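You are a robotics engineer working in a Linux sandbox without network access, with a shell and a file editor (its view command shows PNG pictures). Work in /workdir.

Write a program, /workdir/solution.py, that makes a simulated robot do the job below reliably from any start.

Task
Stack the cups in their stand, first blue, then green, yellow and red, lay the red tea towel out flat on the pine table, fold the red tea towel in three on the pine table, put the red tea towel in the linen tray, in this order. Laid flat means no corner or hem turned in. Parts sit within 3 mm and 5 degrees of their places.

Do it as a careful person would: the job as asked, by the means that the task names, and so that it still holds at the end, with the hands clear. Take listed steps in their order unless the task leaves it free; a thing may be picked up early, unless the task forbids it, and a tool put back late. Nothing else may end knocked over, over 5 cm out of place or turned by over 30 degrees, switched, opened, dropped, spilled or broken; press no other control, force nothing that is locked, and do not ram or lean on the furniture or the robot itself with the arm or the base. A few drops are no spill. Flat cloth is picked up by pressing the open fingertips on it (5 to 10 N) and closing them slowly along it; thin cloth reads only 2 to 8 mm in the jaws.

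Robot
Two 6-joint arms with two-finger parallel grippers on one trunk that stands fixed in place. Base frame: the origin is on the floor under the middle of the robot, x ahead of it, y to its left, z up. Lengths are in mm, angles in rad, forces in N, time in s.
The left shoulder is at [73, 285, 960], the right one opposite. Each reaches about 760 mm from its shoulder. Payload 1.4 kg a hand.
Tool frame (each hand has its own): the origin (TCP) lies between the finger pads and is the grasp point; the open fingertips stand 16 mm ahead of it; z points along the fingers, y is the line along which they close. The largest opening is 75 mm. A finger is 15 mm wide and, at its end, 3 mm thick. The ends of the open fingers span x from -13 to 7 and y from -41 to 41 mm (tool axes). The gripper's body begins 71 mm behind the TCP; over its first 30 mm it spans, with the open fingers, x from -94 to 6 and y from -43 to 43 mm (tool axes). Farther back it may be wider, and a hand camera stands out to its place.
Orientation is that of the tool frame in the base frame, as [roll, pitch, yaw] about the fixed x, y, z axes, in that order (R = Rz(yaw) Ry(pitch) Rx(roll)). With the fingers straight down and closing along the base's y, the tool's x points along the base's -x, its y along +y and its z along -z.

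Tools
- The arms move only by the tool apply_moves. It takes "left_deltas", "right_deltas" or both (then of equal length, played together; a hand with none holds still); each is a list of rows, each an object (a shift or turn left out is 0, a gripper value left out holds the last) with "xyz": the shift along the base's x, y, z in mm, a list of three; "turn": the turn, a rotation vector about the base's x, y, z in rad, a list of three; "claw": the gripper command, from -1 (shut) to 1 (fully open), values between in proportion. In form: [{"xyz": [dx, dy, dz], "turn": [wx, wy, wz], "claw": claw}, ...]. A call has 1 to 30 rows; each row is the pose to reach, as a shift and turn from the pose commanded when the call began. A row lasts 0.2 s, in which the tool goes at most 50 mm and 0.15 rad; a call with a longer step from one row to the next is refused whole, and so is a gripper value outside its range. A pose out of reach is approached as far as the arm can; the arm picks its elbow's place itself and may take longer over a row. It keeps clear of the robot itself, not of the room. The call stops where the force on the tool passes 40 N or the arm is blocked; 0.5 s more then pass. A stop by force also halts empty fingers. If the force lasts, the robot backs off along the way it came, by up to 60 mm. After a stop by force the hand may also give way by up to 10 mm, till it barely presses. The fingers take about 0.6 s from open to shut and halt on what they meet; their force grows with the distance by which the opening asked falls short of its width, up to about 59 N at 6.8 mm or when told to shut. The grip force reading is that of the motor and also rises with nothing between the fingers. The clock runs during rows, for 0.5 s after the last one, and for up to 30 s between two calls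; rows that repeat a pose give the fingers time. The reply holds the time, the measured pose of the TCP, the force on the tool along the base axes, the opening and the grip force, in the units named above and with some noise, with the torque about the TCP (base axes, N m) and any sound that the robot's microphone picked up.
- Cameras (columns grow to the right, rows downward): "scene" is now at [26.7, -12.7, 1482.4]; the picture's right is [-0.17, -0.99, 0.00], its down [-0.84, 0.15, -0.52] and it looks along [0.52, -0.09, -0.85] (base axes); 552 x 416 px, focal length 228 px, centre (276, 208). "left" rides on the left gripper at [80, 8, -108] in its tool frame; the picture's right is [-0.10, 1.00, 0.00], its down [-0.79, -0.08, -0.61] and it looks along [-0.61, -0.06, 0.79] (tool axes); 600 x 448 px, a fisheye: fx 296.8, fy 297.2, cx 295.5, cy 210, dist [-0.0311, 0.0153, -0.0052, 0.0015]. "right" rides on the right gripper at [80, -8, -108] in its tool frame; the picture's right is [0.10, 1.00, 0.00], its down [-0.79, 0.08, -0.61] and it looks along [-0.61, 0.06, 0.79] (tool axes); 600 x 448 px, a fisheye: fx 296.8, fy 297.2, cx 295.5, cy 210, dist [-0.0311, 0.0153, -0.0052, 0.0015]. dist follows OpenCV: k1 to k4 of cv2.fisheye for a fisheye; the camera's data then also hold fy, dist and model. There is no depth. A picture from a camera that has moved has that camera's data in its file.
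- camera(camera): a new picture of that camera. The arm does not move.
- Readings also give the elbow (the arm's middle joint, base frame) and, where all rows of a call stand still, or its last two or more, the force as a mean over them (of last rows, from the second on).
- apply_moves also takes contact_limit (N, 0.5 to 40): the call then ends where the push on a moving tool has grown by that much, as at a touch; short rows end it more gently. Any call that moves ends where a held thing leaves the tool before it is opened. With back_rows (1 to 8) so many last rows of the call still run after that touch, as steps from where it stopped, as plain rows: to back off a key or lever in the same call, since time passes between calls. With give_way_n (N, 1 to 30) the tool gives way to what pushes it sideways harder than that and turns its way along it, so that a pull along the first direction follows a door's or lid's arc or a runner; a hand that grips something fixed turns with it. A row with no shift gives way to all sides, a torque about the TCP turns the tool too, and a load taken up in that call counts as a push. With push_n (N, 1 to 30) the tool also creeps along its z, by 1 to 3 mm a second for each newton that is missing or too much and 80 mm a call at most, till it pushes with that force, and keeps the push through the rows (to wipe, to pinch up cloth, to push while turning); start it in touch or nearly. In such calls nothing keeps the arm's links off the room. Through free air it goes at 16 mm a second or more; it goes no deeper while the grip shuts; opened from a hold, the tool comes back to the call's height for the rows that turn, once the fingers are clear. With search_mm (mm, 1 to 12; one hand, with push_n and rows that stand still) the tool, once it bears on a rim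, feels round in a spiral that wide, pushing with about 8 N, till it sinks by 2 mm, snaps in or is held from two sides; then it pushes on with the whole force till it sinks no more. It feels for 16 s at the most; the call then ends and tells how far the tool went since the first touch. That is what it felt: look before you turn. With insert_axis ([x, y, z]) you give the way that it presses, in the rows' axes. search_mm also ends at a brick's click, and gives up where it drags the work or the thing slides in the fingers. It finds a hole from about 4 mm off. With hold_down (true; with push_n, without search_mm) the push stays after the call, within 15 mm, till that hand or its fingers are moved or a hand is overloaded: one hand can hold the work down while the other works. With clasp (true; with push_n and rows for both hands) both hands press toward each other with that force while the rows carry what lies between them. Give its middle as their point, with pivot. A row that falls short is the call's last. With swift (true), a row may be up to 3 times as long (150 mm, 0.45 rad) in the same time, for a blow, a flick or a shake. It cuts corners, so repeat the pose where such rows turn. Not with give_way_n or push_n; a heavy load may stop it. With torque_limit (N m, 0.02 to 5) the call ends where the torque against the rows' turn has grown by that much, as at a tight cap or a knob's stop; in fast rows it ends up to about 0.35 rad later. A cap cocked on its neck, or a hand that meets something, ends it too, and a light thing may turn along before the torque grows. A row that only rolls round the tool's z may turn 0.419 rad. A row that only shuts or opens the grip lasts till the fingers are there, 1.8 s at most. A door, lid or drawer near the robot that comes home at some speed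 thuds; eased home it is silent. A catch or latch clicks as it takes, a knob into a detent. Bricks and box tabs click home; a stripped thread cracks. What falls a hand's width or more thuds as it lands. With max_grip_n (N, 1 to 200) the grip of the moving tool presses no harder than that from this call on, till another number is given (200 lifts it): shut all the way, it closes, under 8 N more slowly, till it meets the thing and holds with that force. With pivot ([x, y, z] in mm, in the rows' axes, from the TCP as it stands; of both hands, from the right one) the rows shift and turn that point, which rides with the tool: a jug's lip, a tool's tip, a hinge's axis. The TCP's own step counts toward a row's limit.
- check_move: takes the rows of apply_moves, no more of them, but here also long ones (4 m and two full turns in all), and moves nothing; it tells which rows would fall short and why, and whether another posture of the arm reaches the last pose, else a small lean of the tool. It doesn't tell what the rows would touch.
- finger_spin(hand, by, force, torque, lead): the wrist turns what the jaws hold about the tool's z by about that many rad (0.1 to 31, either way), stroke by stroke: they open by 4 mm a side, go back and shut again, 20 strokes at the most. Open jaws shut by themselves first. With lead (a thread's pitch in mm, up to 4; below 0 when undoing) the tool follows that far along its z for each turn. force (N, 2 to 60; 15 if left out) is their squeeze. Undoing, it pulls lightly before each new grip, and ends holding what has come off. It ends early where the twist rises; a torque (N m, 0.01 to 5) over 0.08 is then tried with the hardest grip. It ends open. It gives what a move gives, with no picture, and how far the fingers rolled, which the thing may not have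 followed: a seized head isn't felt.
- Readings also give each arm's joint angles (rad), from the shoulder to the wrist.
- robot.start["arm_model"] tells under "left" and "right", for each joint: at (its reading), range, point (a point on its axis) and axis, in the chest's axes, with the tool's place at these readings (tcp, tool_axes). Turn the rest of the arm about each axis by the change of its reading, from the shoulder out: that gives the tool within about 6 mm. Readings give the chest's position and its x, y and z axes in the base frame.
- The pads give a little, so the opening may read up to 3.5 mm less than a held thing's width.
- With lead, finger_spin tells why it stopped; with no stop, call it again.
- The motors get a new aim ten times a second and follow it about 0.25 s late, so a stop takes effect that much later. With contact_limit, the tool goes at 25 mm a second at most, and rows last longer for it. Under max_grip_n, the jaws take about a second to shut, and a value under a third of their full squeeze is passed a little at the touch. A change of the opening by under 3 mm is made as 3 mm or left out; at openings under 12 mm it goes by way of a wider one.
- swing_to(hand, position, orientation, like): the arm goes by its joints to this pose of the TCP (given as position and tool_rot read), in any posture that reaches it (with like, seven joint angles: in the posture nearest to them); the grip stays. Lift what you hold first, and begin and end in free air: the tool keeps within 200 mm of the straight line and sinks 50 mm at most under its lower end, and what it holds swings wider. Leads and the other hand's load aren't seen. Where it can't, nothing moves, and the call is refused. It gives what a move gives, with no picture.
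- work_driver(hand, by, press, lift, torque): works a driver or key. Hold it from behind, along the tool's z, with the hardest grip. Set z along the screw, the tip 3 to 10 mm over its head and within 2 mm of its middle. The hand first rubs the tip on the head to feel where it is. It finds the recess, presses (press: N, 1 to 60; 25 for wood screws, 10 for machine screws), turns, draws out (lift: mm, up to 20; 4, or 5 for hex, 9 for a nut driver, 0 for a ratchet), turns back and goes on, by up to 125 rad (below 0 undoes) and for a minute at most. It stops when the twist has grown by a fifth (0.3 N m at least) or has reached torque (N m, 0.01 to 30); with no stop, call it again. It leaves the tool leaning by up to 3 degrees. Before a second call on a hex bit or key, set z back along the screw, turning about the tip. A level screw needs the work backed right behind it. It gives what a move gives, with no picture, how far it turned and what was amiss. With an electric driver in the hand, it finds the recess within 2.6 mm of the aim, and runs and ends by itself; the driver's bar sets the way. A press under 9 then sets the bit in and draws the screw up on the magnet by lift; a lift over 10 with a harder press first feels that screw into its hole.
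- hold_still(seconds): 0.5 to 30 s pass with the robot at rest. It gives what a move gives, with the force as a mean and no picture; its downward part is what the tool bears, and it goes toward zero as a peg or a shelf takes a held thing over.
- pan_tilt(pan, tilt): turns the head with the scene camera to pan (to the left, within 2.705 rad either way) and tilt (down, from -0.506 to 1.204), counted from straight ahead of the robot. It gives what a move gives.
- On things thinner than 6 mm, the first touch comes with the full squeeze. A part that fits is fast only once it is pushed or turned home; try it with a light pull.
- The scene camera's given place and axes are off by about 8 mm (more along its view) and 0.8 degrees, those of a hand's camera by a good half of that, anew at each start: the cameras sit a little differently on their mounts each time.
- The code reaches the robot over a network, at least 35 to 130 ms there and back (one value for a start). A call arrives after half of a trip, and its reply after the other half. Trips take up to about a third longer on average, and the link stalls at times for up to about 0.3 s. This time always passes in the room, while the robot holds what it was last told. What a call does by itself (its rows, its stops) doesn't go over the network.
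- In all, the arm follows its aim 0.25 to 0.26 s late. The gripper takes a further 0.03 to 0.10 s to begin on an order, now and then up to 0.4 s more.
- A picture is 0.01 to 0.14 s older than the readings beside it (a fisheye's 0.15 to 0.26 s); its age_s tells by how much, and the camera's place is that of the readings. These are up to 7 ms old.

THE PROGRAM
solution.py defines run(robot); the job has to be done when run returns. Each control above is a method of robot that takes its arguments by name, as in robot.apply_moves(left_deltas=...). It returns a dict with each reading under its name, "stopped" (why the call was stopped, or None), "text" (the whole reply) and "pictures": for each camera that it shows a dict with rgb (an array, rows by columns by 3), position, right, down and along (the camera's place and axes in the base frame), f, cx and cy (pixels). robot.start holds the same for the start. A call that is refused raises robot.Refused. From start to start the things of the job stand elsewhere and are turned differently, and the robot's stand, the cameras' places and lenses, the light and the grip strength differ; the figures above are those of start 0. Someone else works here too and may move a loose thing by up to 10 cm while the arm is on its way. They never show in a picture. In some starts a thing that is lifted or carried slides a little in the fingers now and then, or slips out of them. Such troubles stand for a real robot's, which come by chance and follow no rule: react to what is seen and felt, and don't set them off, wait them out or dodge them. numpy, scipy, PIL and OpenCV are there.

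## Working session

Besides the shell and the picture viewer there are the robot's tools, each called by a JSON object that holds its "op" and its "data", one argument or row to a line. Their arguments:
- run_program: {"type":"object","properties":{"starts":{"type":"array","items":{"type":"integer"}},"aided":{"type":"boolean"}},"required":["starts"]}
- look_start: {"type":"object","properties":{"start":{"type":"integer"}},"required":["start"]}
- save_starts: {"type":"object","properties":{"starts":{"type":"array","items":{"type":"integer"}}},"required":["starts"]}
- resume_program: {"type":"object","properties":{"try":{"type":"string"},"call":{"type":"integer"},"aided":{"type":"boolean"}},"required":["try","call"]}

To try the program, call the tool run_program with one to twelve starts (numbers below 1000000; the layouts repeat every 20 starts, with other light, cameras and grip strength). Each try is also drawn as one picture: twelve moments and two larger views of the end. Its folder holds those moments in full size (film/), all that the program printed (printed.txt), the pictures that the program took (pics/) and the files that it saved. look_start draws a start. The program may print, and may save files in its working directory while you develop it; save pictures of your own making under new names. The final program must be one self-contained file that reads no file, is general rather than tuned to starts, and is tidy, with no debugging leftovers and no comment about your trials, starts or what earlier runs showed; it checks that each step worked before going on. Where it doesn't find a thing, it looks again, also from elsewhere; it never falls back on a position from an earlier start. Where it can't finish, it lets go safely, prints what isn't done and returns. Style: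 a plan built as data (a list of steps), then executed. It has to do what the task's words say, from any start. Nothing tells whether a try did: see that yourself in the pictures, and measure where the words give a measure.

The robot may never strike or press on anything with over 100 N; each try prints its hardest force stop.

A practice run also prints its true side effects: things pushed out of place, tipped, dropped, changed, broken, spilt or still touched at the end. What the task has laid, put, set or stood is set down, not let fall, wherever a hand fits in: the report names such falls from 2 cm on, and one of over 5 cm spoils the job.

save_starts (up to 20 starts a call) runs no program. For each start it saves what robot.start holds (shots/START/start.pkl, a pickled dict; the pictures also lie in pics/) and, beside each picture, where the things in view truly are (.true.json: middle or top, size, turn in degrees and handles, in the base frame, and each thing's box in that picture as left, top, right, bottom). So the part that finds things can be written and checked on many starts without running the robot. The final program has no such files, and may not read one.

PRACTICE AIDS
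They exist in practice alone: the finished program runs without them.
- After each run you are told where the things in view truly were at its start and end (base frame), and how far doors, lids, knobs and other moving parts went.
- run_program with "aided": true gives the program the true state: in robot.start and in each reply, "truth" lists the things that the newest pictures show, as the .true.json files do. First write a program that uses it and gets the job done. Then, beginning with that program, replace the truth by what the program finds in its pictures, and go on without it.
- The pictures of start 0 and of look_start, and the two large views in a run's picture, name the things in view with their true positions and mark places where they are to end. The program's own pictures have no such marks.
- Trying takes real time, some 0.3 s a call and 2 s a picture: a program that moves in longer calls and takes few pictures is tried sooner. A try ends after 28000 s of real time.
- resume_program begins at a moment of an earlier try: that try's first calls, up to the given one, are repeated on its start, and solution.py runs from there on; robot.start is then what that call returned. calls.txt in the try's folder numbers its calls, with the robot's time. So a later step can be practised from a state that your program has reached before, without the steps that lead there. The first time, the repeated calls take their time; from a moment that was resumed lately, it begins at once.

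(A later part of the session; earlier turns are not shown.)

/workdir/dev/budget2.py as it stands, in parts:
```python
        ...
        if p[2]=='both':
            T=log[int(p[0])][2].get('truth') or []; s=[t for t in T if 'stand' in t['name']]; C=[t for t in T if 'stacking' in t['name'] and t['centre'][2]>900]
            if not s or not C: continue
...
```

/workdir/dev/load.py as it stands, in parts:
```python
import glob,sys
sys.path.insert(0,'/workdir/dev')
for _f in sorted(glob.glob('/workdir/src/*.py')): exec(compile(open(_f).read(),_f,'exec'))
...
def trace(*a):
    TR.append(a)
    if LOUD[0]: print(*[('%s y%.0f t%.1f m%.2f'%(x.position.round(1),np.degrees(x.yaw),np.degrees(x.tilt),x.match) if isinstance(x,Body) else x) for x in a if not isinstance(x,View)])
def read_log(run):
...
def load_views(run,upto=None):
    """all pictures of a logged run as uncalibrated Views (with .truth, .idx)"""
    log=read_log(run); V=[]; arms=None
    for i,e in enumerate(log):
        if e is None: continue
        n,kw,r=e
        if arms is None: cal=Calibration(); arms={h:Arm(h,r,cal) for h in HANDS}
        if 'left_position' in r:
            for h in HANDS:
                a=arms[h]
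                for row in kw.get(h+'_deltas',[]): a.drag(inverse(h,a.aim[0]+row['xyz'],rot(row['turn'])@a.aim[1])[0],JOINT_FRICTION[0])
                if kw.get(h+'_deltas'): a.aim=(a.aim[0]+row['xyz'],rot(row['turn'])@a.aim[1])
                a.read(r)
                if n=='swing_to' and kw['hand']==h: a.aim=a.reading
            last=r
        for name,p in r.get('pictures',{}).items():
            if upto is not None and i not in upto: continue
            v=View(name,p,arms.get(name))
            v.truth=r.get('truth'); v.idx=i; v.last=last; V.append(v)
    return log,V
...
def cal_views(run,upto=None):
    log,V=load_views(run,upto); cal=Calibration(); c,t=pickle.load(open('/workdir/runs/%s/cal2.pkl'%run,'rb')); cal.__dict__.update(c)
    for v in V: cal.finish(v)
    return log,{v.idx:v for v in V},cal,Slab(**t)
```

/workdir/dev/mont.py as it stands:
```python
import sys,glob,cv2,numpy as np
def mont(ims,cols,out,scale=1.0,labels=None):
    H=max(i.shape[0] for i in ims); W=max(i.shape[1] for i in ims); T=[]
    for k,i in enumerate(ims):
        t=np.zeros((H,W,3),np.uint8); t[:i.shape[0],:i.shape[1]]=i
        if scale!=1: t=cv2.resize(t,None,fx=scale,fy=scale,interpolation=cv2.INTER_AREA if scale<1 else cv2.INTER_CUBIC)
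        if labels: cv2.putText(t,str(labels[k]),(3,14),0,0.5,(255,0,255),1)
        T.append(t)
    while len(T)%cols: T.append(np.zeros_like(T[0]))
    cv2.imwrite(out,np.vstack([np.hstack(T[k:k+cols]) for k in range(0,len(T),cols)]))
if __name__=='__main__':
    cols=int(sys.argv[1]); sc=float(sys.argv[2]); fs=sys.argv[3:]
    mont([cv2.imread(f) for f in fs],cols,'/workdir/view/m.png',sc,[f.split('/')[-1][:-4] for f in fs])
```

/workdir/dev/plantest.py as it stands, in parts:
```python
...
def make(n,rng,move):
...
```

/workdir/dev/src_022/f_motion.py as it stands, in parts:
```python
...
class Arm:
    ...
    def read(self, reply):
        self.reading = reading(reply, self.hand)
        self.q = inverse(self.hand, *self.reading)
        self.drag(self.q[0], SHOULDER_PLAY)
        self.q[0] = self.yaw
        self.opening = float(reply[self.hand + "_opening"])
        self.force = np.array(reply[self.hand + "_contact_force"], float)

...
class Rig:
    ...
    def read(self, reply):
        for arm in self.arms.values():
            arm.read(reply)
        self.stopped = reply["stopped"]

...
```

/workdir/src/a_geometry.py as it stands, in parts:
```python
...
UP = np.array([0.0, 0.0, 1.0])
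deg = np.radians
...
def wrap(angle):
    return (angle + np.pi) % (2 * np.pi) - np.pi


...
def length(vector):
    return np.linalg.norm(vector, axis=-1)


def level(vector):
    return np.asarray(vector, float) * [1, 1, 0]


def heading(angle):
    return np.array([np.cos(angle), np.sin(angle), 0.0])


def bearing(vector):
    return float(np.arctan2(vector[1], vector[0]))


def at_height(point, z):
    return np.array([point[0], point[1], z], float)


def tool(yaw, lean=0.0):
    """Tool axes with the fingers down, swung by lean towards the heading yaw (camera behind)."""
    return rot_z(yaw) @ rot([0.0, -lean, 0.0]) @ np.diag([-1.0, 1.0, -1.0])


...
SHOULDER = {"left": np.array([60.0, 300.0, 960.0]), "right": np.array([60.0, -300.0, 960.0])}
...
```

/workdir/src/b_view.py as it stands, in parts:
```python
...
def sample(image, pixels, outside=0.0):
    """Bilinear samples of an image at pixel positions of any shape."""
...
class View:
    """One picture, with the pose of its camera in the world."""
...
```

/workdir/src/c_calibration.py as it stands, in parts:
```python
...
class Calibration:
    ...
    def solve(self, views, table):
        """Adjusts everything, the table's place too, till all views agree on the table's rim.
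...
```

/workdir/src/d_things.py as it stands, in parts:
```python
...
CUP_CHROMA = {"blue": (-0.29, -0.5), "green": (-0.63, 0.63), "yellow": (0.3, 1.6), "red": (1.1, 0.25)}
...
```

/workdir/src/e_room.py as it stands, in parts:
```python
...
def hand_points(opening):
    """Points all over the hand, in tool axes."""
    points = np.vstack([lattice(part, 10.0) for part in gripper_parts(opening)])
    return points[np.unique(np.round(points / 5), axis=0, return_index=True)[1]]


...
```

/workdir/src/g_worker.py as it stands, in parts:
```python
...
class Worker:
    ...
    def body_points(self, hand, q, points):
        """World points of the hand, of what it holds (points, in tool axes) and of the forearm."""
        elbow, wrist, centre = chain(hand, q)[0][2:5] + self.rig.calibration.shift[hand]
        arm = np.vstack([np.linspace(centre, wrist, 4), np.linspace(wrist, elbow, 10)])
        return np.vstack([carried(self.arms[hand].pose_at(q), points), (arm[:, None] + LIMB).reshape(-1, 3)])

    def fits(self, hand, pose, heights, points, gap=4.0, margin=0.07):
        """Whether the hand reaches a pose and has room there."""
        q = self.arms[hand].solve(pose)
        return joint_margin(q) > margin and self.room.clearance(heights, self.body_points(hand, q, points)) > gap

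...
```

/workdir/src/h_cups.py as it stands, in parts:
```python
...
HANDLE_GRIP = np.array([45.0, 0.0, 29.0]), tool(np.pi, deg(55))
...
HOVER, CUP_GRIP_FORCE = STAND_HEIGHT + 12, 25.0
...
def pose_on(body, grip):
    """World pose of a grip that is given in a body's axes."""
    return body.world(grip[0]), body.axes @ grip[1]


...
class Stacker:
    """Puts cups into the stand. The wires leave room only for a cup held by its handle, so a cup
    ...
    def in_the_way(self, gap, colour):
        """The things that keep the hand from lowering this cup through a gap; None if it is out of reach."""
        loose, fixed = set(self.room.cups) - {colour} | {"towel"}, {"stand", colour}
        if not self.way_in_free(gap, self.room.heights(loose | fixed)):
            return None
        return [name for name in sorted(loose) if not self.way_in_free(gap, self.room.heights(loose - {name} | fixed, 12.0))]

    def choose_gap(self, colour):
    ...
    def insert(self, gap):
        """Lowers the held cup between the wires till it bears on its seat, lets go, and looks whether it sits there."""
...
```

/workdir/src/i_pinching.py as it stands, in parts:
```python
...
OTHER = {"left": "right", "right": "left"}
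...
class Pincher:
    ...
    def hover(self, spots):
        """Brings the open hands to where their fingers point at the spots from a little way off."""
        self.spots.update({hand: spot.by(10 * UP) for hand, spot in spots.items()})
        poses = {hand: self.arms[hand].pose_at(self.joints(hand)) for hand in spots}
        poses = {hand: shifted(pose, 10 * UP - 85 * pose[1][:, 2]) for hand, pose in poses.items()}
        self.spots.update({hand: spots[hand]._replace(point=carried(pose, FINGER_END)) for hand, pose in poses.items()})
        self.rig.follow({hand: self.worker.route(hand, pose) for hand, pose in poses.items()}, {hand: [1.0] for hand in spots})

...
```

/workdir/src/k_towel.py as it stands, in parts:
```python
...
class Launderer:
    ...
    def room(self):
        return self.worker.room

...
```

```bash
cd /workdir; cat > dev/cuptruth.py <<'E'
import sys; sys.path.insert(0,'/workdir/dev')
from load import *
run=sys.argv[1]; log=read_log(run); last=None; lo=int(sys.argv[2]); hi=int(sys.argv[3])
for i,e in enumerate(log):
    if not e or not e[2].get('truth') or not e[2].get('pictures') or not lo<=i<=hi: continue
    T=e[2]['truth']; s=' '.join('%s%s y%d t%d'%(t['name'][:2],np.array(t['centre']).astype(int).tolist(),t['yaw'],t['tilt']) for t in T if any(k in t['name'] for k in('stand','stacking','board')))
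    if s!=last: print(i,s.replace(', ',','))
    last=s
E
python3 dev/cuptruth.py 039_start142 0 250 | cut -c1-220 | awk 'NR<4 || NR>8' | head -40; grep -n "lower\|both\|held\|see" runs/039_start142/trace.txt | cut -c1-250 | head -70
```

```text
0 wi[507,-183,815] y107 t0 st[319,-455,771] y127 t0 st[600,-392,763] y-85 t0 st[423,-471,771] y23 t0 st[335,-236,763] y112 t0 dr[385,-407,744] y-94 t0
40 wi[507,-183,815] y107 t0 st[319,-455,771] y127 t0 st[600,-392,763] y-85 t0 st[423,-471,771] y23 t0 st[540,-308,763] y-179 t0 dr[385,-407,744] y-94 t0
44 wi[507,-183,815] y107 t0 st[370,-387,771] y131 t0 st[600,-392,763] y-85 t0 st[423,-471,771] y23 t0 st[540,-308,763] y-179 t0 dr[385,-407,744] y-94 t0
112 wi[515,-181,815] y108 t0 st[508,-184,770] y-158 t7 st[576,-385,763] y170 t0 st[423,-471,771] y23 t0 st[540,-308,763] y-179 t0 dr[385,-407,744] y-94 t0
123 wi[515,-181,815] y108 t0 st[508,-184,770] y-158 t7 st[506,-185,928] y-163 t1 st[423,-471,771] y23 t0 st[540,-308,763] y-179 t0 dr[385,-407,744] y-94 t0
130 wi[520,-180,815] y109 t0 st[512,-183,770] y-158 t6 st[509,-183,809] y-160 t6 st[423,-471,771] y23 t0 st[540,-308,763] y-179 t0 dr[385,-407,744] y-94 t0
162 wi[520,-180,815] y109 t0 st[512,-183,770] y-158 t6 st[509,-183,809] y-160 t6 st[519,-426,763] y166 t0 st[540,-308,763] y-179 t0 dr[385,-407,744] y-94 t0
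173 wi[520,-180,815] y109 t0 st[512,-183,770] y-158 t6 st[509,-183,809] y-160 t6 st[504,-184,923] y-163 t1 st[540,-308,763] y-179 t0 dr[385,-407,744] y-94 t0
175 wi[520,-180,815] y109 t0 st[512,-183,770] y-158 t6 st[509,-183,809] y-160 t6 st[510,-181,921] y-163 t1 st[540,-308,763] y-179 t0 dr[385,-407,744] y-94 t0
177 wi[520,-180,815] y109 t0 st[512,-183,770] y-158 t6 st[509,-183,809] y-160 t6 st[510,-181,920] y-163 t1 st[540,-308,763] y-179 t0 dr[385,-407,744] y-94 t0
186 wi[524,-178,815] y107 t0 st[516,-181,770] y-160 t6 st[513,-181,809] y-162 t6 st[514,-181,854] y-163 t11 st[540,-308,763] y-179 t0 dr[385,-407,744] y-94 t0
198 wi[524,-178,815] y107 t0 st[516,-181,770] y-160 t6 st[513,-181,809] y-162 t6 st[514,-181,854] y-163 t11 st[509,-184,931] y-163 t1 dr[385,-407,744] y-94 t0
200 wi[524,-178,815] y107 t0 st[516,-181,770] y-160 t6 st[513,-181,809] y-162 t6 st[514,-181,854] y-163 t11 st[511,-178,919] y-163 t2 dr[385,-407,744] y-94 t0
212 wi[524,-178,815] y107 t0 st[516,-181,770] y-160 t6 st[513,-181,809] y-162 t6 st[514,-181,854] y-164 t10 st[544,-371,763] y-162 t0 dr[371,-413,744] y-95 t0
239 wi[524,-178,815] y107 t0 st[516,-181,770] y-160 t6 st[513,-181,809] y-162 t6 st[514,-181,854] y-164 t10 st[509,-176,921] y-162 t5 dr[371,-413,744] y-95 t0
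241 wi[524,-178,815] y107 t0 st[516,-181,770] y-160 t6 st[513,-181,809] y-162 t6 st[514,-181,854] y-164 t10 st[513,-182,917] y-162 t4 dr[371,-413,744] y-95 t0
243 wi[524,-178,815] y107 t0 st[516,-181,770] y-160 t6 st[513,-181,809] y-162 t6 st[514,-181,854] y-164 t10 st[514,-182,919] y-163 t3 dr[371,-413,744] y-95 t0
20:32 62s see red [ 334.2 -246.   745.3] y110 t2.5 m0.94 [ 333.7 -245.2  748.8] y110 t3.0 m0.88 True
23:40 78s see red [ 544.4 -309.   740. ] y179 t0.0 m0.94 [ 546.  -310.1  747.4] y179 t2.4 m0.81 True
30:44 89s see blue [ 322.7 -468.6  750.4] y126 t1.4 m0.92 [ 333.7 -475.7  751.1] y126 t3.9 m0.15 True
49:67 119s see blue [ 375.9 -398.5  749.1] y130 t1.1 m0.87 [ 375.7 -390.1  751.4] y132 t2.5 m0.65 True
52:75 134s see blue [ 524.2 -429.   740. ] y139 t0.0 m0.87 [ 520.3 -429.8  747. ] y137 t2.8 m0.82 True
59:79 144s see blue [ 521.4 -429.6  746.9] y137 t0.0 m0.82 [ 523.6 -430.3  744.1] y137 t1.7 m0.99 True
60:81 146s see blue [ 524.2 -430.4  744.1] y137 t0.0 m0.99 [ 527.7 -431.9  747.3] y137 t2.3 m0.63 True
62:86 158s held 0.93 [48.1  0.5 31.3] [-0.3 -1.  -0. ] 1
63:86 158s both  [ 505.9 -181.7  907.5] y-164 t0.5 m0.93 [ 505.9 -181.7  907.5] y-164 t0.5 m0.93 [ 509.3 -181.   740.8] y16 t0.0 m0.96 [ 515.4 -179.9  740. ] y-167 t0.0 m0.50 [-6.1  0.7  0. ]
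64:88 159s held 0.94 [47.7  0.2 31.4] [-0.1 -0.9 -0. ] 1
65:88 159s both  [ 514.7 -183.1  900.5] y-167 t0.4 m0.94 [ 514.7 -183.1  900.5] y-167 t0.4 m0.94 [ 515.4 -179.9  740. ] y13 t0.0 m0.00 [ 516.7 -178.7  740. ] y-168 t0.0 m0.47 [-1.6 -0.9 -0. ]
66:90 161s held 0.94 [47.7  0.4 31.4] [-0.3 -0.7 -0. ] 1
67:90 161s both  [ 516.8 -177.9  903.6] y-168 t0.2 m0.94 [ 516.8 -177.9  903.6] y-168 t0.2 m0.94 [ 516.7 -178.7  740. ] y12 t0.0 m0.00 [ 518.1 -181.2  740. ] y-163 t0.0 m0.43 [-0.8  2.7  0. ]
68:92 164s lower 123.0 [-3.7  1.1  4.3] [-0.9 -1.5  0.2]
69:95 169s lower 19.0 [ 0.  -0.8 -2. ] [ 2.2  0.2 -1.8]
70:96 171s lower 10.0 [-2.6  0.2  5.7] [-3.  -0.2  1.9]
71:99 174s see blue [ 518.1 -181.2  746. ] y-163 t0.0 m0.00 [ 515.1 -179.   742.2] y-163 t0.4 m0.56 [ 2.2 -3.  -3.8]
79:104 188s see green [ 597.2 -384.8  741.5] y-84 t2.7 m0.90 [ 594.3 -383.5  746.4] y-84 t2.5 m0.90 True
82:112 203s see green [ 584.3 -389.   740. ] y170 t0.0 m0.90 [ 582.6 -386.8  746.9] y170 t1.8 m0.88 True
89:116 213s see green [ 583.3 -387.   746.9] y170 t0.0 m0.88 [ 582.7 -388.2  744.4] y170 t1.7 m0.96 True
90:118 216s see green [ 583.4 -388.2  744.4] y170 t0.0 m0.96 [ 585.8 -389.   745.9] y170 t0.8 m0.88 True
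92:123 226s held 0.9 [47.2  0.5 30.4] [-0.1 -2.6 -0. ] 1
93:123 226s both  [ 519.3 -182.3  912. ] y-163 t2.0 m0.90 [ 519.3 -182.3  912. ] y-163 t2.0 m0.90 [ 518.1 -181.2  740. ] y17 t0.0 m0.00 [ 520.7 -180.1  740. ] y-163 t0.0 m0.38 [-2.8 -0.2 -0. ]
95:125 229s lower 123.0 [ 0.6 -0.2 -0.8] [-0.5  1.   0.5]
96:126 231s lower 58.0 [ 1.4  0.6 -0.1] [-0.4  0.4  0.4]
97:127 233s lower 49.0 [-5.5  0.2  7.4] [-0.7 -0.6  1.8]
98:130 236s see green [ 519.3 -180.6  785. ] y-163 t0.0 m0.00 [ 518.6 -178.1  783.7] y-163 t0.7 m0.29 [ 0.  -2.5 -1.3]
99:131 238s SLIP the green cup is not seen on its seat
130:154 272s see yellow [ 416.  -482.   745.2] y22 t1.9 m0.95 [ 409.2 -473.1  755.1] y22 t3.0 m0.91 True
133:162 287s see yellow [ 524.2 -429.   740. ] y164 t0.0 m0.95 [ 523.5 -428.6  746.2] y166 t2.4 m0.82 True
139:166 297s see yellow [ 524.4 -428.8  746.1] y166 t0.0 m0.82 [ 526.2 -431.2  744.1] y166 t2.2 m0.99 True
140:168 300s see yellow [ 527.1 -431.2  744. ] y166 t0.0 m0.99 [ 532.1 -431.8  746.5] y166 t0.9 m0.67 True
142:173 310s held 0.9 [45.8  0.2 27.6] [-0.1 -1.3 -0. ] 1
143:173 310s both  [ 515.7 -181.   906.9] y-163 t0.1 m0.90 [ 515.7 -181.   906.9] y-163 t0.1 m0.90 [ 519.3 -180.6  740. ] y17 t0.0 m0.00 [ 524.1 -177.9  740. ] y-163 t0.0 m0.40 [-5.3 -1.2 -0. ]
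145:175 311s held 0.9 [46.2 -0.  27.5] [-0.2 -1.3  0. ] 1
146:175 311s both  [ 523.  -179.   904.2] y-163 t0.4 m0.90 [ 523.  -179.   904.2] y-163 t0.4 m0.90 [ 520.9 -178.9  740. ] y17 t0.0 m0.00 [ 524.4 -178.5  740. ] y-163 t0.0 m0.38 [-3.5  0.7 -0. ]
148:177 312s held 0.9 [46.2  0.3 27.7] [-0.  -1.1 -0. ] 1
149:177 312s both  [ 522.3 -178.7  902.8] y-163 t0.1 m0.90 [ 522.3 -178.7  902.8] y-163 t0.1 m0.90 [ 522.8 -179.1  740. ] y17 t0.0 m0.00 [ 525.2 -177.7  740. ] y-163 t0.0 m0.41 [-2.7 -0.6 -0. ]
151:179 315s lower 123.0 [ 1.7  0.6 -2.2] [1.2 0.  1.1]
152:182 318s lower 97.0 [-3.3 -0.4  4.7] [-4.  -1.   2.1]
153:183 320s lower 88.0 [-9.9  0.  12.9] [-3.1 -0.5  5.1]
154:186 324s see yellow [ 523.9 -178.1  824. ] y-163 t0.0 m0.00 [ 527.6 -177.3  825.9] y-163 t1.5 m0.56 [-3.8  0.3  1.9]
160:191 334s see red [ 548.4 -308.3  742.5] y180 t2.3 m0.93 [ 550.  -309.1  743.6] y180 t1.4 m1.00 True
161:193 337s see red [ 550.5 -309.2  743.6] y180 t0.0 m1.00 [ 550.  -309.6  745.7] y180 t0.9 m0.80 True
163:198 346s held 0.9 [46.3  0.3 28.1] [ 0.4 -2.  -0. ] 1
164:198 346s both  [ 522.2 -180.4  914.9] y-163 t1.5 m0.90 [ 522.2 -180.4  914.9] y-163 t1.5 m0.90 [ 523.9 -178.1  740. ] y17 t0.0 m0.00 [ 526.2 -174.3  740. ] y-163 t0.0 m0.27 [-3.3 -2.9 -0. ]
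166:200 347s held 0.87 [46.4  0.4 27.8] [-0.1 -2.3 -0. ] 1
167:200 347s both  [ 524.7 -175.4  902.4] y-163 t0.6 m0.87 [ 524.7 -175.4  902.4] y-163 t0.6 m0.87 [ 524.6 -174.8  740. ] y17 t0.0 m0.00 [ 527.6 -176.5  740. ] y-163 t0.0 m0.33 [-2.4  2.5 -0. ]
169:204 352s lower 136.0 [-9.8  0.  10.7] [0.2 0.5 4.4]
182:232 394s see red [ 551.8 -370.   742.6] y-164 t2.6 m0.94 [ 552.8 -369.2  743.2] y-164 t1.6 m0.98 True
183:234 396s see red [ 553.5 -369.1  743.1] y-164 t0.0 m0.98 [ 552.1 -370.   745.3] y-164 t0.8 m0.97 True
185:239 406s held 0.93 [45.9  0.3 29.2] [-0.3  0.6 -0. ] 1
186:239 406s both  [ 521.2 -174.   904.9] y-163 t1.7 m0.93 [ 521.2 -174.   904.9] y-163 t1.7 m0.93 [ 526.5 -176.8  740. ] y17 t0.0 m0.00 [ 525.4 -178.7  740. ] y-163 t0.0 m0.32 [ 1.6  1.4 -0. ]
188:241 407s held 0.94 [46.1  0.4 30. ] [-0.2  0.9 -0. ] 1
189:241 407s both  [ 526.1 -179.7  900.1] y-163 t0.7 m0.94 [ 526.1 -179.7  900.1] y-163 t0.7 m0.94 [ 526.1 -178.4  740. ] y17 t0.0 m0.00 [ 526.5 -175.4  740. ] y-163 t0.0 m0.29 [-1.2 -2.8  0. ]
191:243 408s held 0.93 [46.3  0.7 29.3] [-0.2  0.8 -0. ] 1
192:243 408s both  [ 526.4 -177.6  902.6] y-163 t0.1 m0.93 [ 526.4 -177.6  902.6] y-163 t0.1 m0.93 [ 525.9 -175.6  740. ] y17 t0.0 m0.00 [ 527.3 -174.2  740. ] y-163 t0.0 m0.28 [-1.7 -0.9 -0. ]
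194:247 413s lower 136.0 [-4.6  0.5  5.6] [-0.5 -0.6  2.5]
195:248 414s lower 127.0 [-9.5  1.1 13.9] [-2.2 -1.4  4.4]
196:251 418s see red [ 526.5 -174.4  863. ] y-163 t0.0 m0.00 [ 526.3 -178.6  865. ] y-163 t0.8 m0.60 [1.4 4.  2. ]
```

```bash
cd /workdir; python3 dev/cuptruth.py 039_start142 60 112 | cut -c1-220; python3 dev/cuptruth.py 039_start144 0 200 | cut -c1-220 | tail -22;  grep -n "lower\|both" runs/039_start144/trace.txt | cut -c1-20,90-260 | head -70; python3 dev/pics.py 2>&1 | tail -2; cat dev/pics.py dev/mont.py
```

```text
60 wi[507,-183,815] y107 t0 st[370,-387,771] y131 t0 st[600,-392,763] y-85 t0 st[423,-471,771] y23 t0 st[540,-308,763] y-179 t0 dr[385,-407,744] y-94 t0
75 wi[507,-183,815] y107 t0 st[518,-422,763] y137 t0 st[600,-392,763] y-85 t0 st[423,-471,771] y23 t0 st[540,-308,763] y-179 t0 dr[385,-407,744] y-94 t0
86 wi[507,-183,815] y107 t0 st[491,-185,924] y-164 t1 st[600,-392,763] y-85 t0 st[423,-471,771] y23 t0 st[540,-308,763] y-179 t0 dr[385,-407,744] y-94 t0
88 wi[507,-183,815] y107 t0 st[500,-186,918] y-167 t1 st[600,-392,763] y-85 t0 st[423,-471,771] y23 t0 st[540,-308,763] y-179 t0 dr[385,-407,744] y-94 t0
90 wi[507,-183,815] y107 t0 st[502,-181,921] y-168 t1 st[600,-392,763] y-85 t0 st[423,-471,771] y23 t0 st[540,-308,763] y-179 t0 dr[385,-407,744] y-94 t0
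99 wi[515,-181,815] y108 t0 st[508,-184,770] y-158 t7 st[600,-392,763] y-85 t0 st[423,-471,771] y23 t0 st[540,-308,763] y-179 t0 dr[385,-407,744] y-94 t0
112 wi[515,-181,815] y108 t0 st[508,-184,770] y-158 t7 st[576,-385,763] y170 t0 st[423,-471,771] y23 t0 st[540,-308,763] y-179 t0 dr[385,-407,744] y-94 t0
0 wi[653,-339,815] y175 t0 st[337,-196,763] y143 t0 st[446,-375,771] y102 t0 st[488,-266,766] y36 t18 st[353,-466,771] y-88 t0 dr[388,-377,744] y-91 t0
40 wi[653,-339,815] y175 t0 st[337,-196,763] y143 t0 st[542,-425,763] y165 t0 st[488,-266,766] y36 t18 st[353,-466,771] y-88 t0 dr[388,-377,744] y-91 t0
58 wi[653,-339,815] y175 t0 st[337,-196,763] y143 t0 st[542,-425,763] y165 t0 st[510,-198,763] y30 t0 st[353,-466,771] y-88 t0 dr[388,-377,744] y-91 t0
85 wi[653,-339,815] y175 t0 st[418,-167,763] y-159 t0 st[542,-425,763] y165 t0 st[510,-198,763] y30 t0 st[353,-466,771] y-88 t0 dr[388,-377,744] y-91 t0
98 wi[653,-339,815] y175 t0 st[642,-336,926] y176 t1 st[542,-425,763] y165 t0 st[510,-198,763] y30 t0 st[353,-466,771] y-88 t0 dr[388,-377,744] y-91 t0
100 wi[653,-339,815] y175 t0 st[644,-341,917] y174 t2 st[542,-425,763] y165 t0 st[510,-198,763] y30 t0 st[353,-466,771] y-88 t0 dr[388,-377,744] y-91 t0
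102 wi[653,-339,815] y175 t0 st[646,-338,919] y173 t2 st[542,-425,763] y165 t0 st[510,-198,763] y30 t0 st[353,-466,771] y-88 t0 dr[388,-377,744] y-91 t0
110 wi[655,-339,815] y175 t0 st[646,-337,770] y172 t7 st[542,-425,763] y165 t0 st[510,-198,763] y30 t0 st[353,-466,771] y-88 t0 dr[388,-377,744] y-91 t0
126 wi[655,-339,815] y175 t0 st[646,-337,770] y172 t7 st[645,-338,926] y174 t1 st[510,-198,763] y30 t0 st[353,-466,771] y-88 t0 dr[388,-377,744] y-91 t0
133 wi[655,-338,815] y175 t0 st[646,-338,770] y177 t6 st[643,-338,809] y-180 t6 st[510,-198,763] y30 t0 st[353,-466,771] y-88 t0 dr[388,-377,744] y-91 t0
145 wi[655,-338,815] y175 t0 st[646,-338,770] y177 t6 st[643,-338,809] y-180 t6 st[500,-210,763] y-167 t0 st[353,-466,771] y-88 t0 dr[388,-377,744] y-91 t0
156 wi[655,-338,815] y175 t0 st[646,-338,770] y177 t6 st[643,-338,809] y-180 t6 st[644,-336,931] y175 t1 st[353,-466,771] y-88 t0 dr[388,-377,744] y-91 t0
165 wi[655,-338,815] y175 t0 st[646,-338,771] y177 t5 st[644,-338,810] y180 t5 st[643,-338,849] y175 t5 st[353,-466,771] y-88 t0 dr[388,-377,744] y-91 t0
177 wi[655,-338,815] y175 t0 st[646,-338,771] y177 t5 st[644,-338,810] y180 t5 st[643,-338,849] y175 t5 st[539,-425,763] y166 t0 dr[388,-377,744] y-91 t0
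188 wi[655,-338,815] y175 t0 st[646,-338,771] y177 t5 st[644,-338,810] y180 t5 st[643,-338,849] y175 t5 st[644,-338,927] y174 t1 dr[388,-377,744] y-91 t0
190 wi[655,-338,815] y175 t0 st[646,-338,771] y177 t5 st[644,-338,810] y180 t5 st[643,-338,849] y175 t5 st[648,-337,921] y174 t1 dr[388,-377,744] y-91 t0
198 wi[655,-338,815] y175 t0 st[646,-338,771] y177 t5 st[645,-338,810] y179 t5 st[643,-337,849] y175 t5 st[640,-338,887] y-177 t27 dr[388,-377,744] y-91 t0
84:98 195s both  [ 6m0.97 [ 657.6 -339.8  738.6] y86 t0.0 m0.93 [ 661.2 -341.3  740. ] y173 t0.0 m0.46 [-3.6  1.2 -0. ]
86:100 197s both  [  m0.94 [ 661.2 -341.3  740. ] y83 t0.0 m0.00 [ 660.8 -339.5  740. ] y173 t0.0 m0.51 [ 0.5 -1.7 -0. ]
88:102 198s both  [  m0.94 [ 660.8 -339.5  740. ] y83 t0.0 m0.00 [ 660.1 -339.4  740. ] y174 t0.0 m0.47 [ 0.8 -0.  -0. ]
89:104 201s lower 12
90:106 206s lower 19
91:107 207s lower 10
105:126 246s both  [2 m0.94 [ 660.1 -339.4  740. ] y84 t0.0 m0.00 [ 659.4 -339.1  740. ] y174 t0.0 m0.45 [ 0.7 -0.3  0. ]
107:128 249s lower 1
108:129 252s lower 5
109:130 253s lower 4
130:156 309s both  [9 m0.93 [ 659.8 -339.1  740. ] y84 t0.0 m0.00 [ 658.2 -339.4  740. ] y174 t0.0 m0.39 [1.6 0.5 0. ]
132:158 313s lower 1
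133:161 316s lower 9
134:162 318s lower 8
153:188 371s both  [7 m0.94 [ 658.9 -339.5  740. ] y84 t0.0 m0.00 [ 664.3 -337.9  740. ] y174 t0.0 m0.35 [-5.2 -2.1 -0. ]
156:190 372s both  [1 m0.94 [ 661.2 -337.6  740. ] y84 t0.0 m0.00 [ 661.9 -338.5  740. ] y174 t0.0 m0.37 [-0.8  0.8  0. ]
158:194 377s lower 1
159:195 378s lower 1
                 ~~~~~~~~^^^
IndexError: list index out of range
# pics.py cols scale RUN_startN:first-last ... : raw pictures
import sys; sys.path.insert(0,'/workdir/dev')
from load import *
ims=[];lab=[]
for a in sys.argv[3:]:
    run,calls=a.split(':'); S=set()
    for c in calls.split(','):
        c=[int(x) for x in c.split('-')]; S|=set(range(c[0],c[-1]+1))
    log,V=load_views(run,S)
    for v in V: ims.append(cv2.resize(v.rgb[...,::-1],(600,448))); lab.append('%s %d %s'%(run[-3:],v.idx,v.name))
mont(ims,int(sys.argv[1]),'/workdir/view/m.png',float(sys.argv[2]),lab)
import sys,glob,cv2,numpy as np
def mont(ims,cols,out,scale=1.0,labels=None):
    H=max(i.shape[0] for i in ims); W=max(i.shape[1] for i in ims); T=[]
    for k,i in enumerate(ims):
        t=np.zeros((H,W,3),np.uint8); t[:i.shape[0],:i.shape[1]]=i
        if scale!=1: t=cv2.resize(t,None,fx=scale,fy=scale,interpolation=cv2.INTER_AREA if scale<1 else cv2.INTER_CUBIC)
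        if labels: cv2.putText(t,str(labels[k]),(3,14),0,0.5,(255,0,255),1)
        T.append(t)
    while len(T)%cols: T.append(np.zeros_like(T[0]))
    cv2.imwrite(out,np.vstack([np.hstack(T[k:k+cols]) for k in range(0,len(T),cols)]))
if __name__=='__main__':
    cols=int(sys.argv[1]); sc=float(sys.argv[2]); fs=sys.argv[3:]
    mont([cv2.imread(f) for f in fs],cols,'/workdir/view/m.png',sc,[f.split('/')[-1][:-4] for f in fs])
```

View /workdir/runs/039_start142/t088_both.jpg

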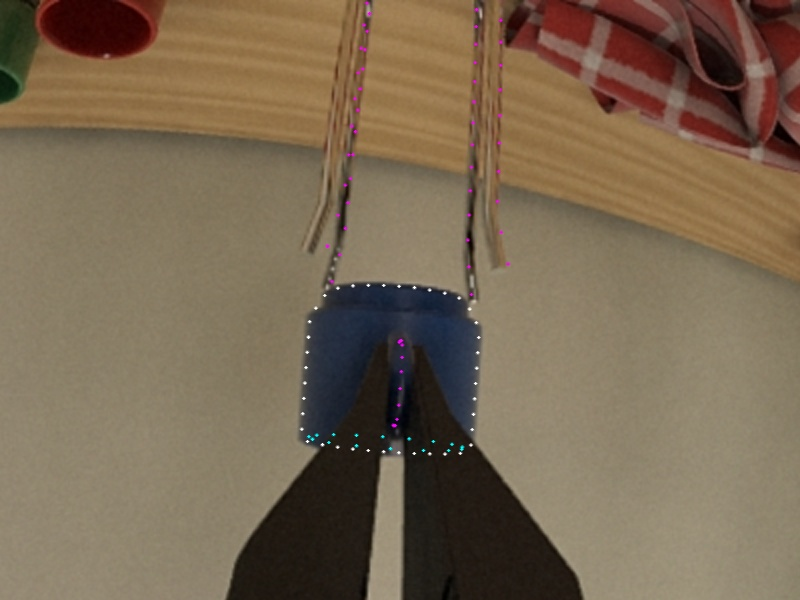

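```bash
cd /workdir; cat > dev/hoverset.py <<'E'
import sys; sys.path.insert(0,'/workdir/dev')
from load import *
import re
vec=lambda l:[np.array(x.split(),float) for x in re.findall(r'\[([-\d. ]+)\]',l)]
rows=[]
for pat in sys.argv[1:]:
  for d in sorted(glob.glob('/workdir/runs/%s*'%pat)):
    run=d.split('/')[-1]; L=open(d+'/trace.txt').read().splitlines(); col=None; R=[]
    for l in L:
        p=l.split()
        if len(p)<3: continue
        if p[2]=='ADVANCE': col=p[3]; gap=int(p[4])
        if p[2]=='held': hl=l
        if p[2]=='both':
            v=vec(l); ys=[float(x) for x in re.findall(r'y(-?\d+)',l)]
            R.append(dict(run=run,idx=int(p[0]),colour=col,gap=gap,held=v[0],prior=v[2],prior_yaw=deg(ys[2])+gap*np.pi/2,old=v[3],grip=vec(hl)[0],pitch=vec(hl)[1]))
    if not R: continue
    log,V,cal,table=cal_views(run,{r['idx'] for r in R})
    for r in R:
        v=V[r['idx']]; T=v.truth or []; s=[t for t in T if 'stand' in t['name']]; C=[t for t in T if 'stacking' in t['name'] and t['centre'][2]>900]
        if not s or not C: continue
        r['stand']=s[0]; r['cup']=C[0]; r['pile']=sorted([t for t in T if 'stacking' in t['name'] and t['centre'][2]<900 and length(level(np.array(t['centre'])-s[0]['centre']))<20],key=lambda t:t['centre'][2])
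        r['picture']=v.picture; r['pose']=(v.position,v.axes); r['tool']=v.tool; r['clear']=np.packbits(v.clear>0); r['opening']=v.opening
        rows.append(r)
pickle.dump(rows,open('/workdir/dev/hover.pkl','wb')); print(len(rows))
E
python3 dev/hoverset.py 031 032 039; cat > dev/hv.py <<'E'
import sys; sys.path.insert(0,'/workdir/dev')
from load import *
ROWS=pickle.load(open('/workdir/dev/hover.pkl','rb'))
def view_of(r):
    v=View('right',r['picture']); v.position,v.axes=r['pose']; v.tool=r['tool']; v.opening=r['opening']; v.clear=np.unpackbits(r['clear'])[:448*600].reshape(448,600).astype(np.float32); return v
def foot(t): return np.array(t['centre'],float)-10*heading(deg(t['yaw']))-23*UP
if __name__=='__main__':
    import random; random.seed(int(sys.argv[1])); ims=[];lab=[]
    for c in CUP_CHROMA:
        for r in random.sample([r for r in ROWS if r['colour']==c],5):
            ims.append(r['picture']['rgb'][:230,215:385,::-1]); lab.append('%s %d'%(r['run'][-3:],r['idx']))
    mont(ims,5,'/workdir/view/m.png',1.8,lab)
E
python3 dev/hv.py 1
```

```text
257
```

View /workdir/view/m.png

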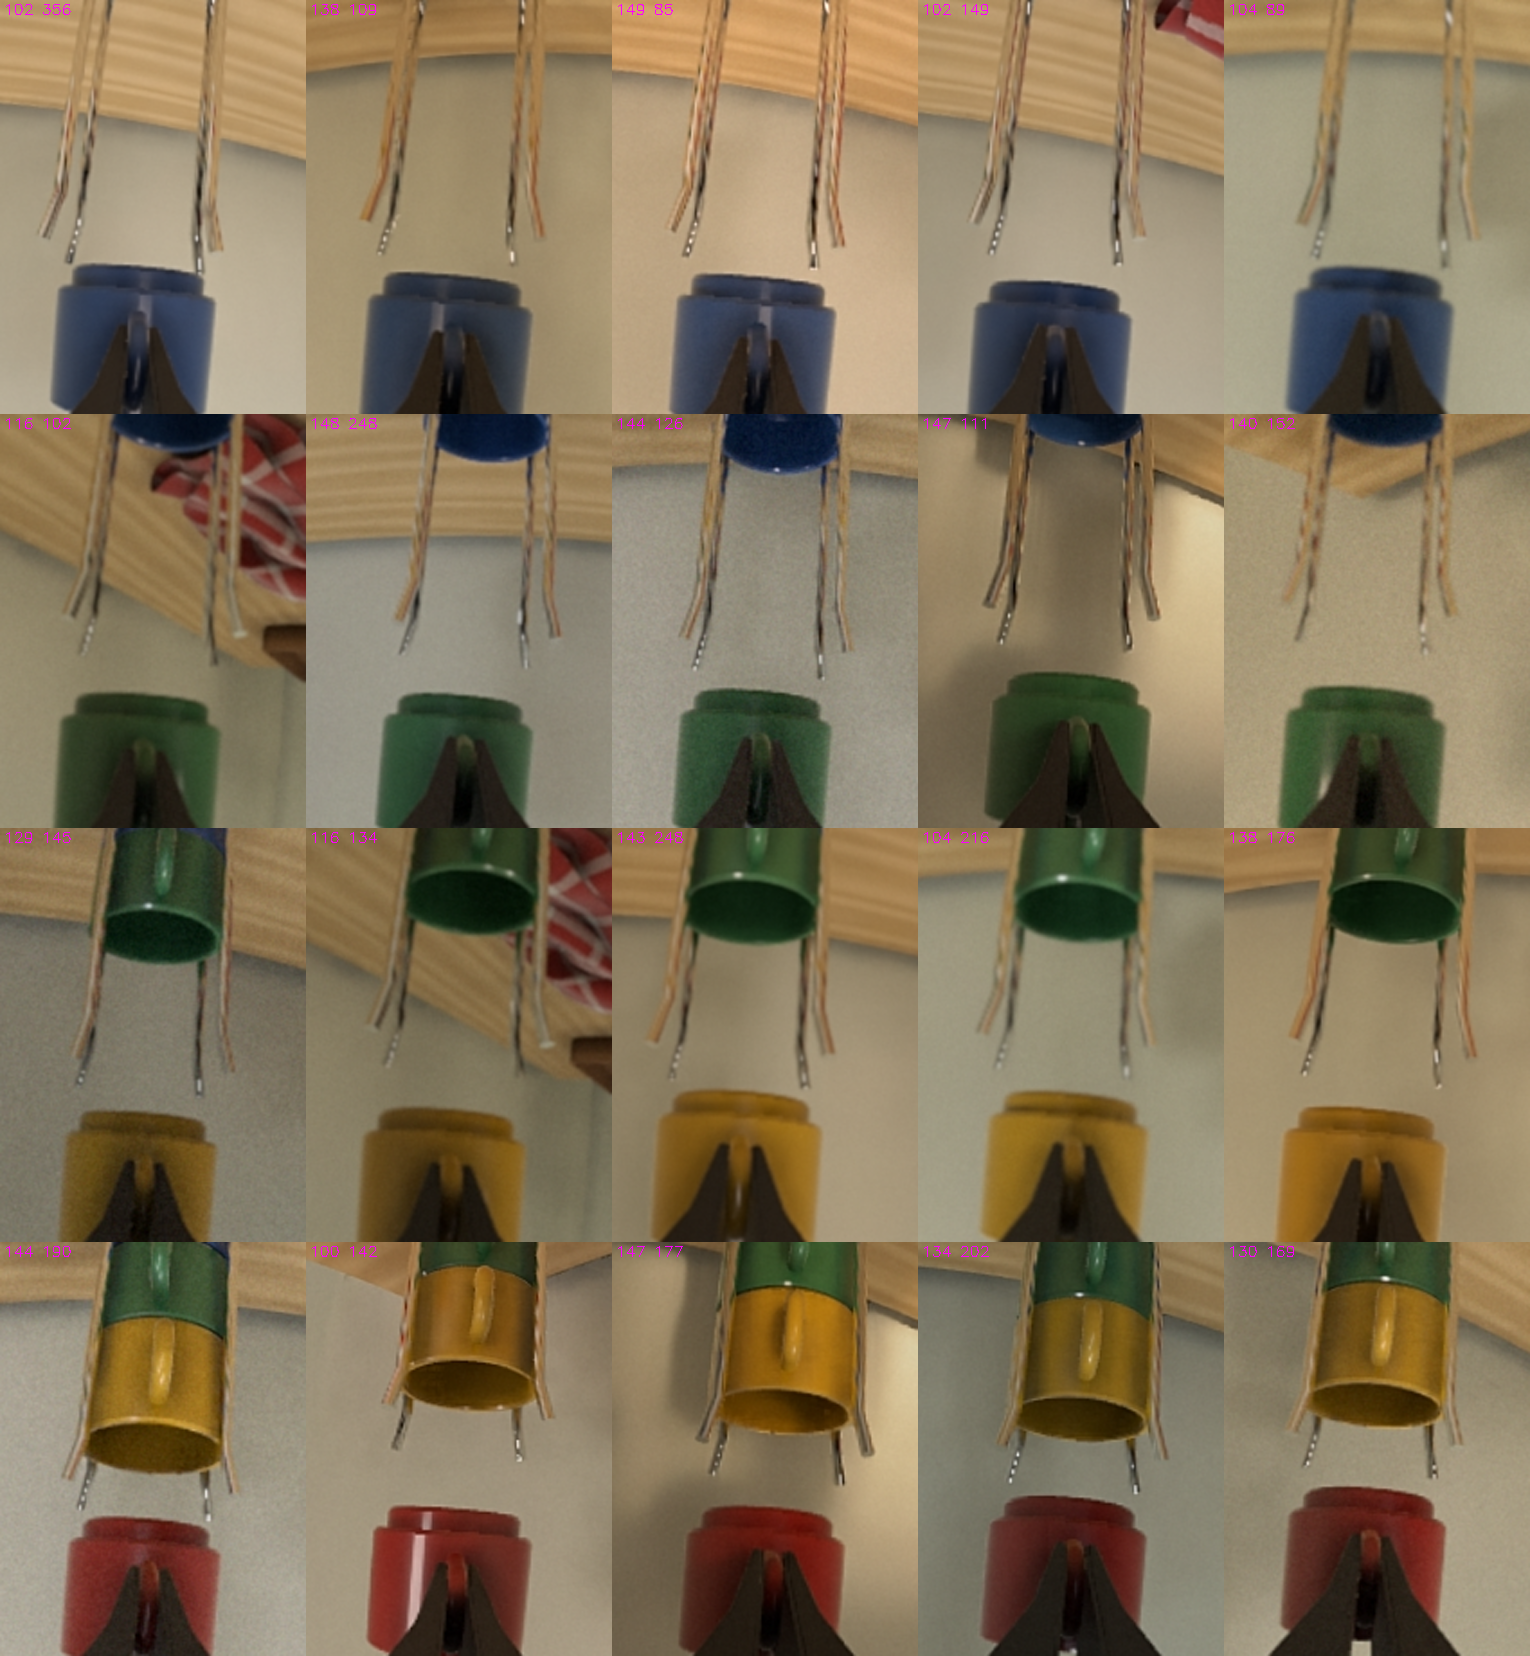

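```bash
cd /workdir; cat dev/plantest.py | head -50; cat src/c_calibration.py | sed -n 1,239p | grep -n "def \|^class "; sed -n '/class Calibration/,/def solve/p' src/c_calibration.py
```

```text
exec(open('/workdir/dev/load.py').read())
def things(n):
    T=[]
    for f in glob.glob('shots/%d/pics/*true.json'%n):
        for t in json.load(open(f))['things']:
            t.pop('box',None)
            if t not in T: T.append(t)
    return T
def make(n,rng,move):
    T=things(n); g=lambda k:[t for t in T if k in t['name']]
    if len(g('stacking'))<4 or not g('stand') or not g('tray') or not g('board'): return None
    class R: start=pickle.load(open('shots/%d/start.pkl'%n,'rb'))
    w=Worker(R); tr=g('tray')[0]['top']; r=w.room=Room(Slab(np.array(tr[:2])+[35,-365],0.,TABLE_HALF,740.))
    r.tray=Slab(np.array(tr[:2]),0.,TRAY_HALF,TRAY_TOP); b=g('board')[0]; r.board=Slab(np.array(b['centre'][:2]),deg(b['yaw']),BOARD_HALF,748.)
    s=g('stand')[0]; r.stand=Body(at_height(s['centre'],740),rot_z(deg(s['yaw'])))
    sure=np.zeros(180); sure[0]=1
    for c,t in zip(rng.permutation(list(CUP_CHROMA)),g('stacking')):
        R_=rot_z(deg(t['yaw']))@rot([deg(t['tilt']),0,0]); r.cups[str(c)]=Cup(np.array(t['centre'])-23*R_[:,2],R_,1,sure)
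    tw=np.array(g('towel')[0]['corners']); m=np.zeros(r.heap.shape,np.uint8); cv2.fillConvexPoly(m,np.array(r.cells(tw)).T[:,::-1].astype(np.int32),1)
    r.heap=np.minimum(ndimage.distance_transform_edt(cv2.dilate(m,np.ones((5,5))))*8+10,76)*(cv2.dilate(m,np.ones((5,5)))>0)
    for _ in range(100*bool(move)):
        name=rng.choice(list(CUP_CHROMA)) if move=='cup' else 'stand'; o=r.cups[name] if move=='cup' else r.stand
        p=o.position+rng.uniform(40,100)*heading(rng.uniform(0,7))
        h=r.heights({name},48.)
        if r.table.outside(p)<-45 and h[r.cells(p)]<=740: o.position=at_height(p,740); o.axes=rot_z(o.yaw+rng.uniform(-.6,.6)); break
    return w
class Dry(Stacker):
    def move_cup(s,colour,grip,place): s.room.cups[colour]=place; s.log.append('m'+colour[0])
    def take_handle(s,colour): s.c=colour
    def insert(s,gap): s.log.append(s.c[0].upper()+'%d'%s.edge_risk(s.room.cups[s.c].position)); s.room.stacked[s.c]=gap; del s.room.cups[s.c]
move=sys.argv[1].strip('-'); rng=np.random.default_rng(int(sys.argv[2]))
for n in range(20):
    w=next(filter(None,(make(n+k,rng,move) for k in (0,20,40))),None)
    if not w: print(n,'incomplete'); continue
    def shift():
        s.log.append('TOWEL'); w.room.heap[:]=0
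    s=Dry(w,shift); s.log=[]; w.park=lambda *a:None; t=time.time()
    try:
        for c in CUP_CHROMA:
            for _ in range(8):
                s.advance(c)
                if c in w.room.stacked: break
            else: raise Failure('loop')
    except Failure as e: s.log.append('FAIL %s stand %s y%.0f'%(e,w.room.stand.position[:2].round(),np.degrees(w.room.stand.yaw)%90))
    print(n,*s.log,'%.0fs'%(time.time()-t),end=' | ' )
print()
10:class Slab:
17:    def local(self, points):
20:    def world(self, points, z=None):
25:    def outside(self, points):
30:    def rim(self, step, trim=10.0):
41:    def grid(self, step, inset=0.0):
46:def best_rectangle(view, image, centre, span, half, z, yaws, step=4.0):
68:def wood_tint(views, table):
82:def table_edges(view, table, reach):
104:def shared_points(views, table):
129:def ray_gaps(a, rays_a, b, rays_b):
139:class Calibration:
145:    def __init__(self):
151:    def pose(self, hand, q):
156:    def readings(self, hand, pose):
160:    def place(self, view):
170:    def finish(self, view):
177:    def solve(self, views, table):
189:        def apply(scaled):
200:        def misses(edges):
204:        def residuals(scaled, edges, scale):
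class Calibration:
    """Joint offsets and displacement of both arms, errors of the camera mounts, and colour casts."""
    SCENE_SPREAD = np.r_[4.0, 4.0, 8.0, deg([0.45, 0.45, 0.45])]
    ARM_SPREAD = np.r_[3.0, 3.0, 6.0, deg([0.3, 0.3, 0.3]), deg([0.4, 0.6, 1.0, 3.0, 2.5, 3.0]), 3.0, 3.0, 5.0]
    POSTURE = np.array([0.0, 0.1, 1.75, 1.0, 0.0, 0.0])

    def __init__(self):
        self.mount = {name: np.zeros(6) for name in ("scene",) + HANDS}
        self.joints = {hand: np.zeros(6) for hand in HANDS}
        self.shift = {hand: np.zeros(3) for hand in HANDS}
        self.tint = {name: np.zeros(2, np.float32) for name in self.mount}

    def pose(self, hand, q):
        """World pose of the tool at joint readings; the hand's weight takes up the wrist's play."""
        position, axes = forward(hand, q + self.joints[hand] - WRIST_PLAY * np.tanh(q / 0.08))
        return position + self.shift[hand], axes

    def readings(self, hand, pose):
        q = inverse(hand, pose[0] - self.shift[hand], pose[1]) - self.joints[hand]
        return q + WRIST_PLAY * np.tanh(q / 0.08)

    def place(self, view):
        """Sets the world pose of a view's camera."""
        position, axes = view.given
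        position, axes = position + axes @ self.mount[view.name][:3], axes @ rot(self.mount[view.name][3:])
        if view.name in HANDS:
            view.tool = self.pose(view.name, view.q)
            turn = view.tool[1] @ view.read_tool[1].T
            position, axes = view.tool[0] + turn @ (position - view.read_tool[0]), turn @ axes
        view.position, view.axes = position, axes

    def finish(self, view):
        self.place(view)
        view.chroma -= self.tint[view.name]
        if view.name in HANDS:
            view.mask_gripper(*view.tool)
        return view

    def solve(self, views, table):
```

```bash
cd /workdir; cat > dev/lookout.py <<'E'
src=open('/workdir/dev/plantest.py').read().split("class Dry")[0]; exec(src)
def lookout(self,gap):
    seat, hand = self.room.seat(gap, self.next_seat), OTHER[self.hand]
    heights, points = self.room.heights((), 16.0), hand_points(75.0)
    own = self.worker.body_points(self.hand, self.arm.solve(pose_on(self.room.seat(gap, HOVER), HANDLE_GRIP)), points)[::5]
    def cost(sight):
        return (sight[1]+130)/max(abs(np.sin(sight[0]-seat.yaw)),0.05)**2
    for way, reach in sorted(product(deg(np.arange(-140,0,6)), np.arange(150,460,30)),key=cost):
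        for lean,toe in product(deg([35,50,62]),deg([0,20])):
            pose = at_height(seat.position - reach*heading(way), 900), tool(way+toe,lean)
            if self.worker.fits(hand,pose,heights,points,10.0) and cdist(self.worker.body_points(hand,self.worker.arms[hand].solve(pose),points)[::5],own).min()>70:
                return np.degrees(way),reach,np.degrees(lean),np.degrees(toe),np.degrees(wrap(seat.yaw+np.pi-way))
move=sys.argv[1].strip('-'); rng=np.random.default_rng(int(sys.argv[2]))
for n in range(20):
    w=next(filter(None,(make(n+k,rng,move) for k in (0,20,40))),None)
    if not w: print(n,'incomplete'); continue
    s=Stacker(w,None); t=time.time()
    try: gap=s.choose_gap('blue')
    except Failure: print(n,'unreachable'); continue
    b=np.degrees(bearing(w.room.stand.position-SHOULDER['right'])); h=np.degrees(wrap(w.room.seat(gap,0).yaw+np.pi))
    print(n,w.room.stand.position[:2].round(),'b %.0f h %.0f'%(b,h),np.round(lookout(s,gap)),'other gap:',s.in_the_way((gap+1)%4,'blue') if h<b else '','%.1fs'%(time.time()-t))
E
python3 dev/lookout.py - 0
```

```text
0 [ 656. -487.] b -17 h -51 [-86. 420.  62.  20.  35.] other gap: None 0.9s
1 [ 584. -292.] b 1 h 5 [-86. 150.  62.  20.  91.] other gap:  0.6s
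2 [ 507. -183.] b 15 h 17 [-74. 150.  50.   0.  91.] other gap:  0.6s
3 [ 585. -213.] b 9 h 6 [-86. 150.  62.   0.  92.] other gap: None 0.7s
4 [ 653. -339.] b -4 h -5 [-74. 210.  62.  20.  69.] other gap: None 0.7s
5 [ 583. -280.] b 2 h 26 [-62. 150.  50.   0.  88.] other gap:  0.8s
6 [ 649. -268.] b 3 h -24 [-86. 210.  62.  20.  62.] other gap: None 0.7s
7 [ 619. -316.] b -2 h 20 [-68. 150.  62.   0.  88.] other gap:  0.6s
8 [ 548. -327.] b -3 h 0 [-92. 150.  62.  20.  92.] other gap:  0.6s
9 [ 539. -207.] b 11 h 11 [-80. 150.  50.   0.  91.] other gap:  0.6s
10 [ 608. -219.] b 8 h 32 [-56. 150.  50.   0.  88.] other gap:  0.6s
11 [ 675. -100.] b 18 h -13 [-86. 180.  62.  20.  73.] other gap: None 0.6s
12 [ 591. -405.] b -11 h -40 [-92. 300.  62.  20.  52.] other gap: ['yellow'] 1.0s
13 [ 613. -238.] b 6 h -24 [-92. 180.  62.  20.  68.] other gap: [] 1.0s
14 [ 601. -275.] b 3 h 15 [-74. 150.  62.   0.  89.] other gap:  0.6s
15 [ 598. -401.] b -11 h 39 [-50. 180.  62.   0.  89.] other gap:  0.8s
16 [ 527. -200.] b 12 h 56 [-32. 150.  50.   0.  88.] other gap:  0.8s
17 [ 572. -366.] b -7 h 50 [-38. 150.  62.   0.  88.] other gap:  0.8s
18 [ 599. -246.] b 6 h -17 [-92. 180.  62.  20.  75.] other gap: None 0.7s
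19 [ 723. -147.] b 13 h 22 [-68. 150.  62.  20.  90.] other gap:  0.5s
```

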